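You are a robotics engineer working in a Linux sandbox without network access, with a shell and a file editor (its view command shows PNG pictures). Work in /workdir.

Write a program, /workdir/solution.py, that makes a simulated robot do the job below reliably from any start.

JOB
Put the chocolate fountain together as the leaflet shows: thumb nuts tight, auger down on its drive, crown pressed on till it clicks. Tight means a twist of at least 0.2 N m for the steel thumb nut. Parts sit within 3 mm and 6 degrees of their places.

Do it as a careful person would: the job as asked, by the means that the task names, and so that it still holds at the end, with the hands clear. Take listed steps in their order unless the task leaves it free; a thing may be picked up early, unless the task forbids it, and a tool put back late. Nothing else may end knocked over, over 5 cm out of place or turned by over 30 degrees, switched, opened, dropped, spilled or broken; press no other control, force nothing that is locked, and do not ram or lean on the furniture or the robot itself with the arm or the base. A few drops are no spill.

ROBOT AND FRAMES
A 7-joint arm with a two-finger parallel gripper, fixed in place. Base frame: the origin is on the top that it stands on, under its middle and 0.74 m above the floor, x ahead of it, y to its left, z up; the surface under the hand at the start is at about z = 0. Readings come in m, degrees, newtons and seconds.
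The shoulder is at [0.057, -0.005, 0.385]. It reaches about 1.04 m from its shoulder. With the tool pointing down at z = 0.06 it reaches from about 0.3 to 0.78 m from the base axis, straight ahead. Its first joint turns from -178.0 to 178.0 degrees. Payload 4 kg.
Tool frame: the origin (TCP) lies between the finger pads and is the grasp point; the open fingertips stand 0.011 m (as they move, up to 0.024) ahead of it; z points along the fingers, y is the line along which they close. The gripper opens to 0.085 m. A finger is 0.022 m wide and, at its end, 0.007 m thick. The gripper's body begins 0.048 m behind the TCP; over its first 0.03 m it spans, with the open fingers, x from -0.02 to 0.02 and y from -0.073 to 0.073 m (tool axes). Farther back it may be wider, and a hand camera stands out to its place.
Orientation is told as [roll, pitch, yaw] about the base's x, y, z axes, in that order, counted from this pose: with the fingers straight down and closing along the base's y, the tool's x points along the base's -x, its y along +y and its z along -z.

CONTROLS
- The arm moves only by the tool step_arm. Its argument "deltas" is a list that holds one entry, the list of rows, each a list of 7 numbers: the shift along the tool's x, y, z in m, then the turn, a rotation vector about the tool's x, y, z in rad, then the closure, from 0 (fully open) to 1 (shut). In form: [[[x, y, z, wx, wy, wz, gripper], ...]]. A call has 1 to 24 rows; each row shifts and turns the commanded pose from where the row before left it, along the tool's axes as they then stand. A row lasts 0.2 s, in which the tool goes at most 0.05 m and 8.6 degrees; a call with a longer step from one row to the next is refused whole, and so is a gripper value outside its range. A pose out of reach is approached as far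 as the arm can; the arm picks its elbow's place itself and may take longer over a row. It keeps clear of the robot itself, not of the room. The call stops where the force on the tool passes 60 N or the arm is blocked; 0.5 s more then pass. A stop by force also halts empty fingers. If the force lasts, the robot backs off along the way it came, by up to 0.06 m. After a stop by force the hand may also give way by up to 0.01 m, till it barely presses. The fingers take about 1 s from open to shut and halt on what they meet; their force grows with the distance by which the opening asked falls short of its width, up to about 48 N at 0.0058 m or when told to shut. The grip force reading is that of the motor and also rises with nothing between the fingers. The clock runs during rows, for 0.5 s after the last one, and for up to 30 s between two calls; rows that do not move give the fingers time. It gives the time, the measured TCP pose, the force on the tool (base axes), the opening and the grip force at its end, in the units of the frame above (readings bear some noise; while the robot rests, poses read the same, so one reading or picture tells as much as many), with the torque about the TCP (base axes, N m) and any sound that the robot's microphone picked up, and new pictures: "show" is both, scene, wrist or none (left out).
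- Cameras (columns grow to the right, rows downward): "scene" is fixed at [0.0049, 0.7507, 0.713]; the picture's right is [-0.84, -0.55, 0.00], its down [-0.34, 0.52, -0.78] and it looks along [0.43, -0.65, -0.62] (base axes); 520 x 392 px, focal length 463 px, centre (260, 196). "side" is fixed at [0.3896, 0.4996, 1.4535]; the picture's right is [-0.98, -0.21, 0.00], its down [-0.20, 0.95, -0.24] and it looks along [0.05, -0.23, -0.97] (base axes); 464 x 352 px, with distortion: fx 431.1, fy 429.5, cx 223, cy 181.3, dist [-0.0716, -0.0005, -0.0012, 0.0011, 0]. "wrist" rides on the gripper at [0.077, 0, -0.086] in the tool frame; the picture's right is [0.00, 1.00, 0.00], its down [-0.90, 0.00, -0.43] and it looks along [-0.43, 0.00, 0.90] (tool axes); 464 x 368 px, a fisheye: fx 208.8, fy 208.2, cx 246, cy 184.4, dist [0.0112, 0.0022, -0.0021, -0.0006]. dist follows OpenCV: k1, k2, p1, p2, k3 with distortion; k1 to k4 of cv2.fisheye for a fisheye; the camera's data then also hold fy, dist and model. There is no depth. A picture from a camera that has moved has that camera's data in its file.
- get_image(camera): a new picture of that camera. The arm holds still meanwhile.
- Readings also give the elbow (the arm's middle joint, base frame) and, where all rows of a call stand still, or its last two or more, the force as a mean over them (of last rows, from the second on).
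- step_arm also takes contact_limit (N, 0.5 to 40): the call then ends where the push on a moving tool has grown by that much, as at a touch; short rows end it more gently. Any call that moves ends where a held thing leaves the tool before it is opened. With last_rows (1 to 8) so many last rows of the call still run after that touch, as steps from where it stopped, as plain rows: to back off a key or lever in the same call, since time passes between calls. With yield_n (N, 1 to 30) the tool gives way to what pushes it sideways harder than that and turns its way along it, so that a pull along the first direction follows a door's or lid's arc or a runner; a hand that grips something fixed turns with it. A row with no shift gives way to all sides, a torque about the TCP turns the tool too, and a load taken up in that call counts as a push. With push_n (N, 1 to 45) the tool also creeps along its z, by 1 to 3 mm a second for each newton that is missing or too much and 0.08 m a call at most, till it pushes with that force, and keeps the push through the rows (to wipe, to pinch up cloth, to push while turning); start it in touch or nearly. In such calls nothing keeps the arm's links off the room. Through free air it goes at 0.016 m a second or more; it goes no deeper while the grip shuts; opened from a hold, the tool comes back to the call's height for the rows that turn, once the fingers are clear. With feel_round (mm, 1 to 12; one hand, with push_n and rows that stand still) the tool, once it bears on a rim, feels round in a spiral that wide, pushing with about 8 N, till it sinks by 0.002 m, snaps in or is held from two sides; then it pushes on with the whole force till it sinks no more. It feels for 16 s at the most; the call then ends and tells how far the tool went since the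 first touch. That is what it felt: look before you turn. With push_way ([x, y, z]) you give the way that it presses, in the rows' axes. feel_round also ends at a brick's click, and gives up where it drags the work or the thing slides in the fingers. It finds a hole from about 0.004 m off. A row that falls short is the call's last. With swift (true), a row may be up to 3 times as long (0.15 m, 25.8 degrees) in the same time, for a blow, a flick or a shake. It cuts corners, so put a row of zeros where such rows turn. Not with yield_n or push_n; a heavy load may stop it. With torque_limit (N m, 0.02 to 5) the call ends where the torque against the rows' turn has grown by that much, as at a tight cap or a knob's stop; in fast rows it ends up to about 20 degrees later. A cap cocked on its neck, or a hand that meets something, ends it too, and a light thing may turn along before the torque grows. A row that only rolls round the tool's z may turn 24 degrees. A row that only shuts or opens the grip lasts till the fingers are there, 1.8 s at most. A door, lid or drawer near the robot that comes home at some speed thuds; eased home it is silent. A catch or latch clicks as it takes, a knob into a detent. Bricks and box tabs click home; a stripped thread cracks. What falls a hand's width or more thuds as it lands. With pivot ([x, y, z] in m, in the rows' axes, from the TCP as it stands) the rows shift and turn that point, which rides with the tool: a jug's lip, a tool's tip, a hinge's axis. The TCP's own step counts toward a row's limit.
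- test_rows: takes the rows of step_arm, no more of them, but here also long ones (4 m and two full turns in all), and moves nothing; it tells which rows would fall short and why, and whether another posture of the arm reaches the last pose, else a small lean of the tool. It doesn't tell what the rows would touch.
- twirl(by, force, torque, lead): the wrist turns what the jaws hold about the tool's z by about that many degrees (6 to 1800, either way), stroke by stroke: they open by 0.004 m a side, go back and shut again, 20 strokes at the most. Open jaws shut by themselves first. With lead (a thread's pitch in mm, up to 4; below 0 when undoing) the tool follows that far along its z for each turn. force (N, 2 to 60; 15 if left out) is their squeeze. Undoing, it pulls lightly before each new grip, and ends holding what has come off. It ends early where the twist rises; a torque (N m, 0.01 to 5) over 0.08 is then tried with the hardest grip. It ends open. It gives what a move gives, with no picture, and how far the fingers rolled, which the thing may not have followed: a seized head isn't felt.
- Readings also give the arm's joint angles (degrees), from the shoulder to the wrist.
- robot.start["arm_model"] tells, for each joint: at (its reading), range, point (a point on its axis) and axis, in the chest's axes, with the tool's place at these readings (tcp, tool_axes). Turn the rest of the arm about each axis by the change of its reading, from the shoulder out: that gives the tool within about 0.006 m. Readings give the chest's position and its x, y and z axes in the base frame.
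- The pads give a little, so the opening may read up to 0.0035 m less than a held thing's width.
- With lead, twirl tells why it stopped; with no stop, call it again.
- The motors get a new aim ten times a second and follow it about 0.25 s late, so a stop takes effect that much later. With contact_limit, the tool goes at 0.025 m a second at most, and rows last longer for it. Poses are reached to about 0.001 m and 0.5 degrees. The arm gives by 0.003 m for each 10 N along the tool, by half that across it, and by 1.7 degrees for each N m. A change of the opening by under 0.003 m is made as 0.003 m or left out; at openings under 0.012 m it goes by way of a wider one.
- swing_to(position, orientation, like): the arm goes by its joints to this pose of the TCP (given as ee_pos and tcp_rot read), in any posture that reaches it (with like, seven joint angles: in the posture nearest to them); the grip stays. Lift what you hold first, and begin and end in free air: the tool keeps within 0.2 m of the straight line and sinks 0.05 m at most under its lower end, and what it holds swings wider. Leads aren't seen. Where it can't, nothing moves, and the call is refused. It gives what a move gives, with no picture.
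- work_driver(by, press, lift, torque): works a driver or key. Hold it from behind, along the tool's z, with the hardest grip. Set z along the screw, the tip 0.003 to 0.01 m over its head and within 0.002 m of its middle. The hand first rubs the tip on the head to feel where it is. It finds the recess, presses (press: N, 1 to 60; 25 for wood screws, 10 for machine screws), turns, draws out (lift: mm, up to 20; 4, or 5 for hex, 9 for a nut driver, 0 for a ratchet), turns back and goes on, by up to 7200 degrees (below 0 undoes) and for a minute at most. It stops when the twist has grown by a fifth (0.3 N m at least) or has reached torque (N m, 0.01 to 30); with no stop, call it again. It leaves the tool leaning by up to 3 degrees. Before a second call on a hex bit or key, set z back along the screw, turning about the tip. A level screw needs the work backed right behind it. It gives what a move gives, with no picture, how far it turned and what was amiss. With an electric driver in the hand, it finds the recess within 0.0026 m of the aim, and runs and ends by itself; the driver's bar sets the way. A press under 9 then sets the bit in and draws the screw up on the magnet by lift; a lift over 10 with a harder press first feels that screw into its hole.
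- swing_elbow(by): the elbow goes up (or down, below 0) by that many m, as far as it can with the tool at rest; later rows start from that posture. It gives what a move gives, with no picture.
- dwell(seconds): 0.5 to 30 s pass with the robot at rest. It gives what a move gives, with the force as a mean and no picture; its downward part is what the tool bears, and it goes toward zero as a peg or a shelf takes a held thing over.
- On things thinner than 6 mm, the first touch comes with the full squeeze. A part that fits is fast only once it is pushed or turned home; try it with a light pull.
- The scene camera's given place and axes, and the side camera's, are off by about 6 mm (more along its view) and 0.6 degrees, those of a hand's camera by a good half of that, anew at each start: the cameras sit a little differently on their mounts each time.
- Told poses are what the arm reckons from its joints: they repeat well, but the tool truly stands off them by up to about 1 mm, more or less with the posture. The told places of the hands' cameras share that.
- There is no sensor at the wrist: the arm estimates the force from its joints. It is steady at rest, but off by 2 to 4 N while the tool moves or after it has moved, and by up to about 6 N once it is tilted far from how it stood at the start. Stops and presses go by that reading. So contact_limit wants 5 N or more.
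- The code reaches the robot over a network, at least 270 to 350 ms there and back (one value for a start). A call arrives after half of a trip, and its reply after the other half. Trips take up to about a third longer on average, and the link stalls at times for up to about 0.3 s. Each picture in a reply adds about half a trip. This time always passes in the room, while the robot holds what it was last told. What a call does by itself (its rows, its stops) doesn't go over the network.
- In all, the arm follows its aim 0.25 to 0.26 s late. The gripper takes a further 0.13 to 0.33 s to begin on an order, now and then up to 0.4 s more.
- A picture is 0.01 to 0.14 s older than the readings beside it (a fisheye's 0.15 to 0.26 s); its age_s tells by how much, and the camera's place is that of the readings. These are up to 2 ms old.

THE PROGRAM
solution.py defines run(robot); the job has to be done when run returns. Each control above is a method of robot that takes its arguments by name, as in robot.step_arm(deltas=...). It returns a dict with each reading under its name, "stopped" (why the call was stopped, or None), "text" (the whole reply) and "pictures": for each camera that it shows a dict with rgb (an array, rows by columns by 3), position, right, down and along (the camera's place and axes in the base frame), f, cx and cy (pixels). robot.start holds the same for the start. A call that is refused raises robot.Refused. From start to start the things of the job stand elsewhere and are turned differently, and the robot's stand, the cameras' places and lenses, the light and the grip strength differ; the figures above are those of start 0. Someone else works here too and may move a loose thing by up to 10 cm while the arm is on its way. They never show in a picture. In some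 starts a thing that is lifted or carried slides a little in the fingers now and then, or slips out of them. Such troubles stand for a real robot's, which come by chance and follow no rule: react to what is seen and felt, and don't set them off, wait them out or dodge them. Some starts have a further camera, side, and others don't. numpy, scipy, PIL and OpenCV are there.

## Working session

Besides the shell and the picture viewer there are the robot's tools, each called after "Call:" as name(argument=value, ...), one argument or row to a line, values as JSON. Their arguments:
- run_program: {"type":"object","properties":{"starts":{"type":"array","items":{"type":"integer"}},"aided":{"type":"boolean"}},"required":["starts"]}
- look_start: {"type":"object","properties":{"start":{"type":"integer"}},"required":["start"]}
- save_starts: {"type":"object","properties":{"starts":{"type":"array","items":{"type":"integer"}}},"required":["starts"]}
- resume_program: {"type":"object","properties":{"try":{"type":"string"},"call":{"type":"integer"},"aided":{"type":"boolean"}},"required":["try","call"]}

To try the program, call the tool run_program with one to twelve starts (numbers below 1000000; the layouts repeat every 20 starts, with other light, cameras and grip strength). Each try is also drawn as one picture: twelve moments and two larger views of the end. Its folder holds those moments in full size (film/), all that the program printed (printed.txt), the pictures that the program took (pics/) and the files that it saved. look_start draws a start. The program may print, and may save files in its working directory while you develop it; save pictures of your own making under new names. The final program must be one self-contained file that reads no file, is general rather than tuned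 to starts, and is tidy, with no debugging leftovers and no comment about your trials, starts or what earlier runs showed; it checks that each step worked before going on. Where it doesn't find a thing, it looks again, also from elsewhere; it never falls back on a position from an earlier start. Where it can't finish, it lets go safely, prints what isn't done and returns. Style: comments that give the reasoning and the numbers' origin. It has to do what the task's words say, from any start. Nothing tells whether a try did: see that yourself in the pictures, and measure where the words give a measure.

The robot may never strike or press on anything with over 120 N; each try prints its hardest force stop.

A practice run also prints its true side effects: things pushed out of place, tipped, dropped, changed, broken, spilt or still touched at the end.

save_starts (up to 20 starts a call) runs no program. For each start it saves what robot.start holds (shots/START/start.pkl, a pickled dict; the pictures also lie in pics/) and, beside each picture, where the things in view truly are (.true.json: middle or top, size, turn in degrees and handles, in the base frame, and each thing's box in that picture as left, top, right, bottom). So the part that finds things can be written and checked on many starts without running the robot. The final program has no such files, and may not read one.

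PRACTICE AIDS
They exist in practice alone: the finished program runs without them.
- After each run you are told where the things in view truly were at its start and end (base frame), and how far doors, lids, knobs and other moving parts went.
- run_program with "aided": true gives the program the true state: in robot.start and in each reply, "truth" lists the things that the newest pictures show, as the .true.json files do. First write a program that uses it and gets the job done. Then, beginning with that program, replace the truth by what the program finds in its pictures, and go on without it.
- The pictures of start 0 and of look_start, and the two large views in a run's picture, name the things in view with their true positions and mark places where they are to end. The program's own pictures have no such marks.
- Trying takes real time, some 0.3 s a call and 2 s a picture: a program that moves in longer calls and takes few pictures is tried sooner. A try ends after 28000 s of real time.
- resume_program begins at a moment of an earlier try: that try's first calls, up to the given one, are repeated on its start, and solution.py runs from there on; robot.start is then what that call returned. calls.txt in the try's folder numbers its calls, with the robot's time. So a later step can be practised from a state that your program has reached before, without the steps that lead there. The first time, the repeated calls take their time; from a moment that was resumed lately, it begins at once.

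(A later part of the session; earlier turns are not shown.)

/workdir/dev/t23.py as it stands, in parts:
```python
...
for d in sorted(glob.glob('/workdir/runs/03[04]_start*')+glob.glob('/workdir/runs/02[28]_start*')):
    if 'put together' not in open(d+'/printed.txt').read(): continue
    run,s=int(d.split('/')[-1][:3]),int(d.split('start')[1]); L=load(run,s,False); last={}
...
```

View /workdir/v/a.png

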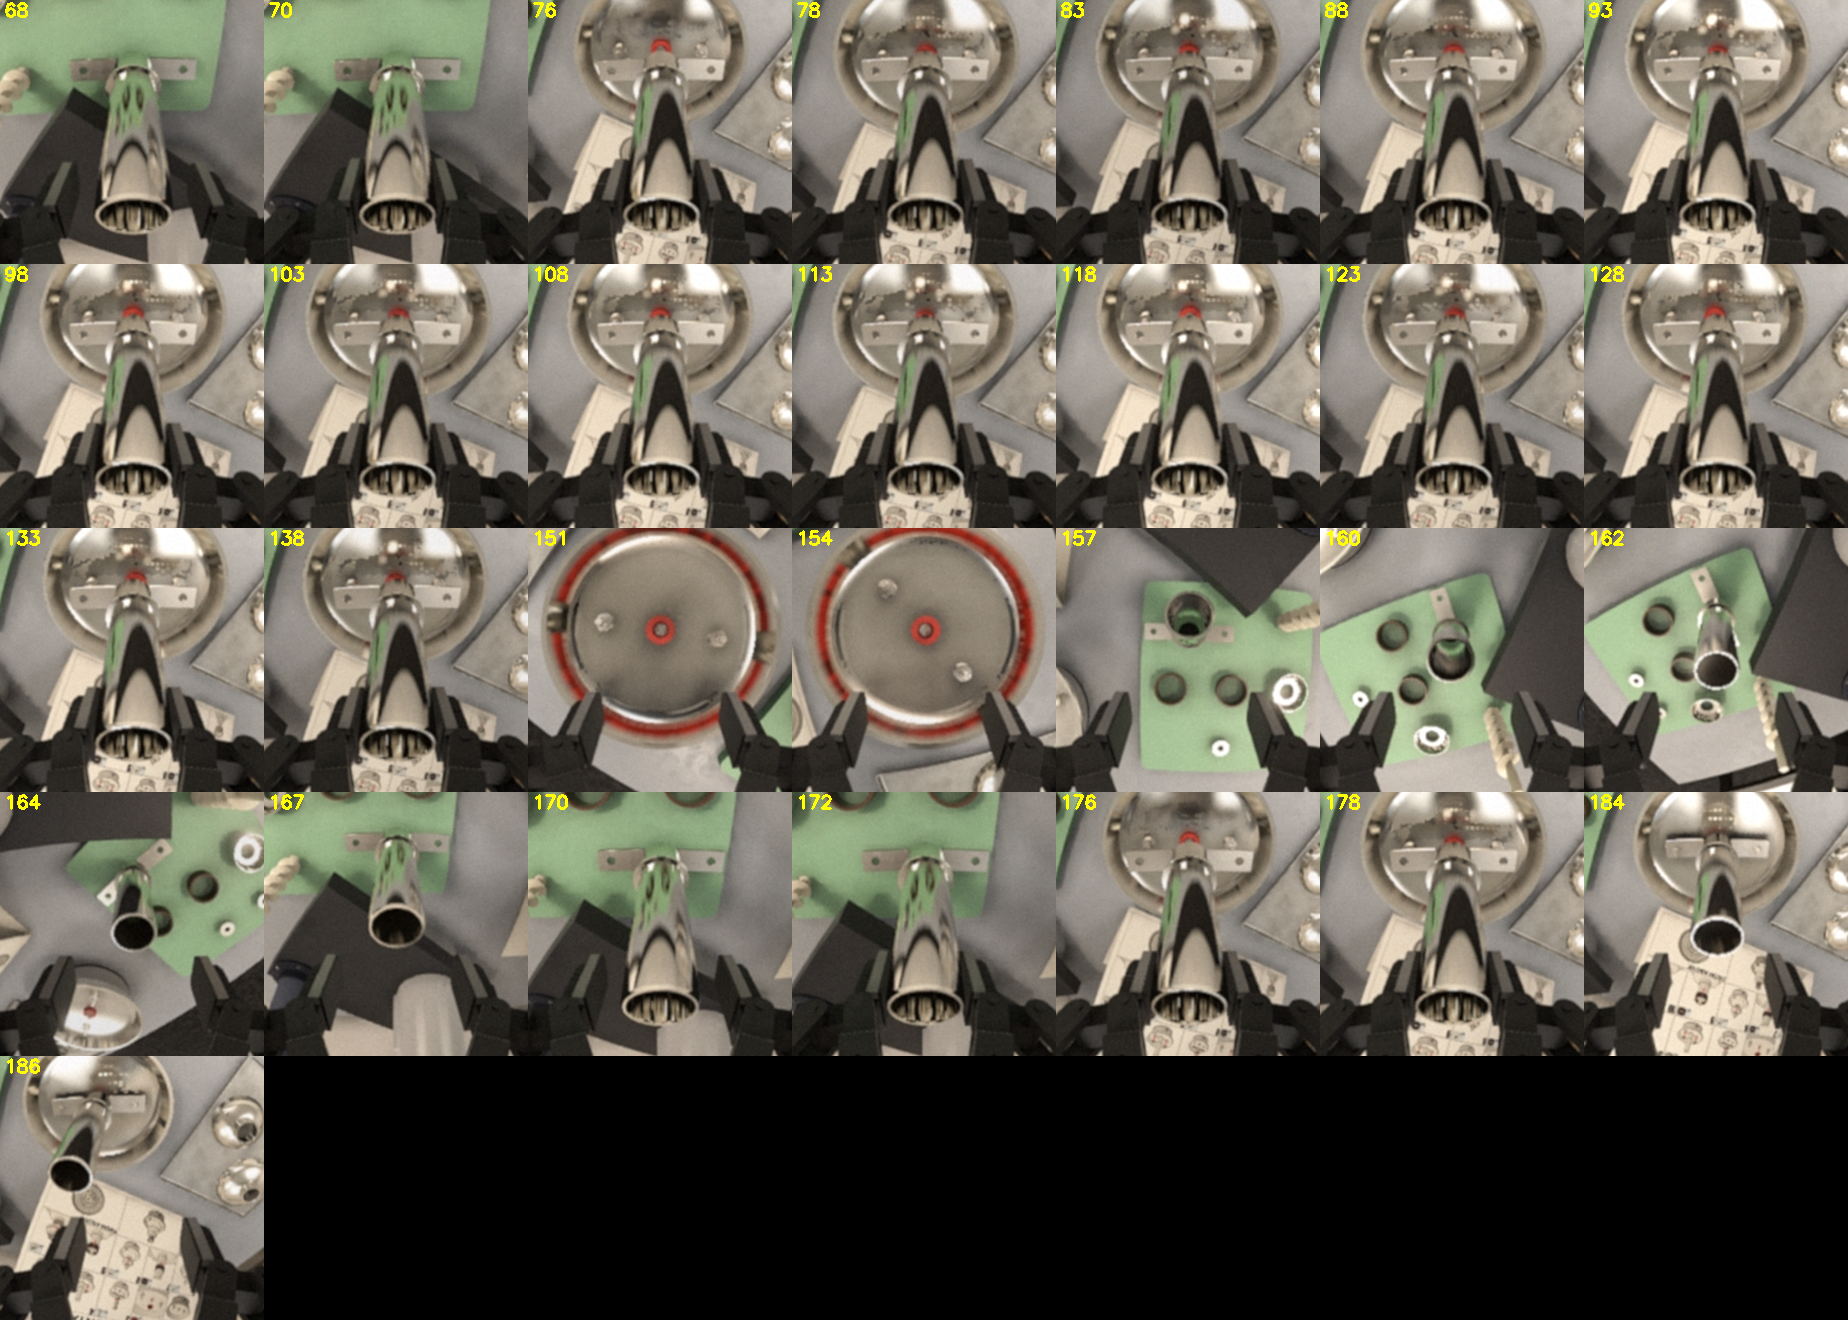

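```bash
cd /workdir && md5sum solution.py final_d.py runs/043_start361/solution.py && python3 -m py_compile solution.py && grep -n -E "DBG|open\(|pickle|truth" solution.py; echo "finished: $(cat runs/042_*/printed.txt runs/043_*/printed.txt | grep -c 'is put together') of $(ls -d runs/042_* runs/043_* | wc -l)"; grep -v "is put together" runs/042_*/printed.txt runs/043_*/printed.txt | sed 's#runs/##;s#/printed.txt##' | uniq -c
```

```text
0ba8b240508649289ba035db8b92de6b  solution.py
0ba8b240508649289ba035db8b92de6b  final_d.py
0ba8b240508649289ba035db8b92de6b  runs/043_start361/solution.py
finished: 23 of 24
      1 042_start198:seal: not as it was, looking again
      1 042_start243:nut 1: the part slipped out of the fingers
      1 042_start243:nut 2: the part slipped out of the fingers
      3 042_start243:nut 2: the nut is not to be found
      1 042_start243:nut 2: the arm finds no way there
      2 042_start243:nut 2: the nut is not to be found
      1 042_start243:Stopped: the nut is not to be found.  Not fitted: nut 2, auger, large, sleeve 1, middle, sleeve 2, small, crown
      1 042_start247:sleeve 2: the part slipped out of the fingers
      2 042_start247:sleeve 2: it lies badly, setting it down better
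      1 042_start341:nut 1: not as it was, looking again
      2 042_start341:nut 1: it lies badly, setting it down better
      1 043_start251:auger: it is not down on its drive
      1 043_start252:nut 1: the part slipped out of the fingers
      2 043_start252:nut 2: the part slipped out of the fingers
      2 043_start252:nut 2: it lies badly, setting it down better
      1 043_start253:nut 1: the part slipped out of the fingers
      1 043_start253:sleeve 2: the part slipped out of the fingers
      1 043_start275:column: it does not go onto its place
      1 043_start361:nut 1: not as it was, looking again
      2 043_start361:nut 1: it lies badly, setting it down better
      1 043_start361:auger: it is not down on its drive
```

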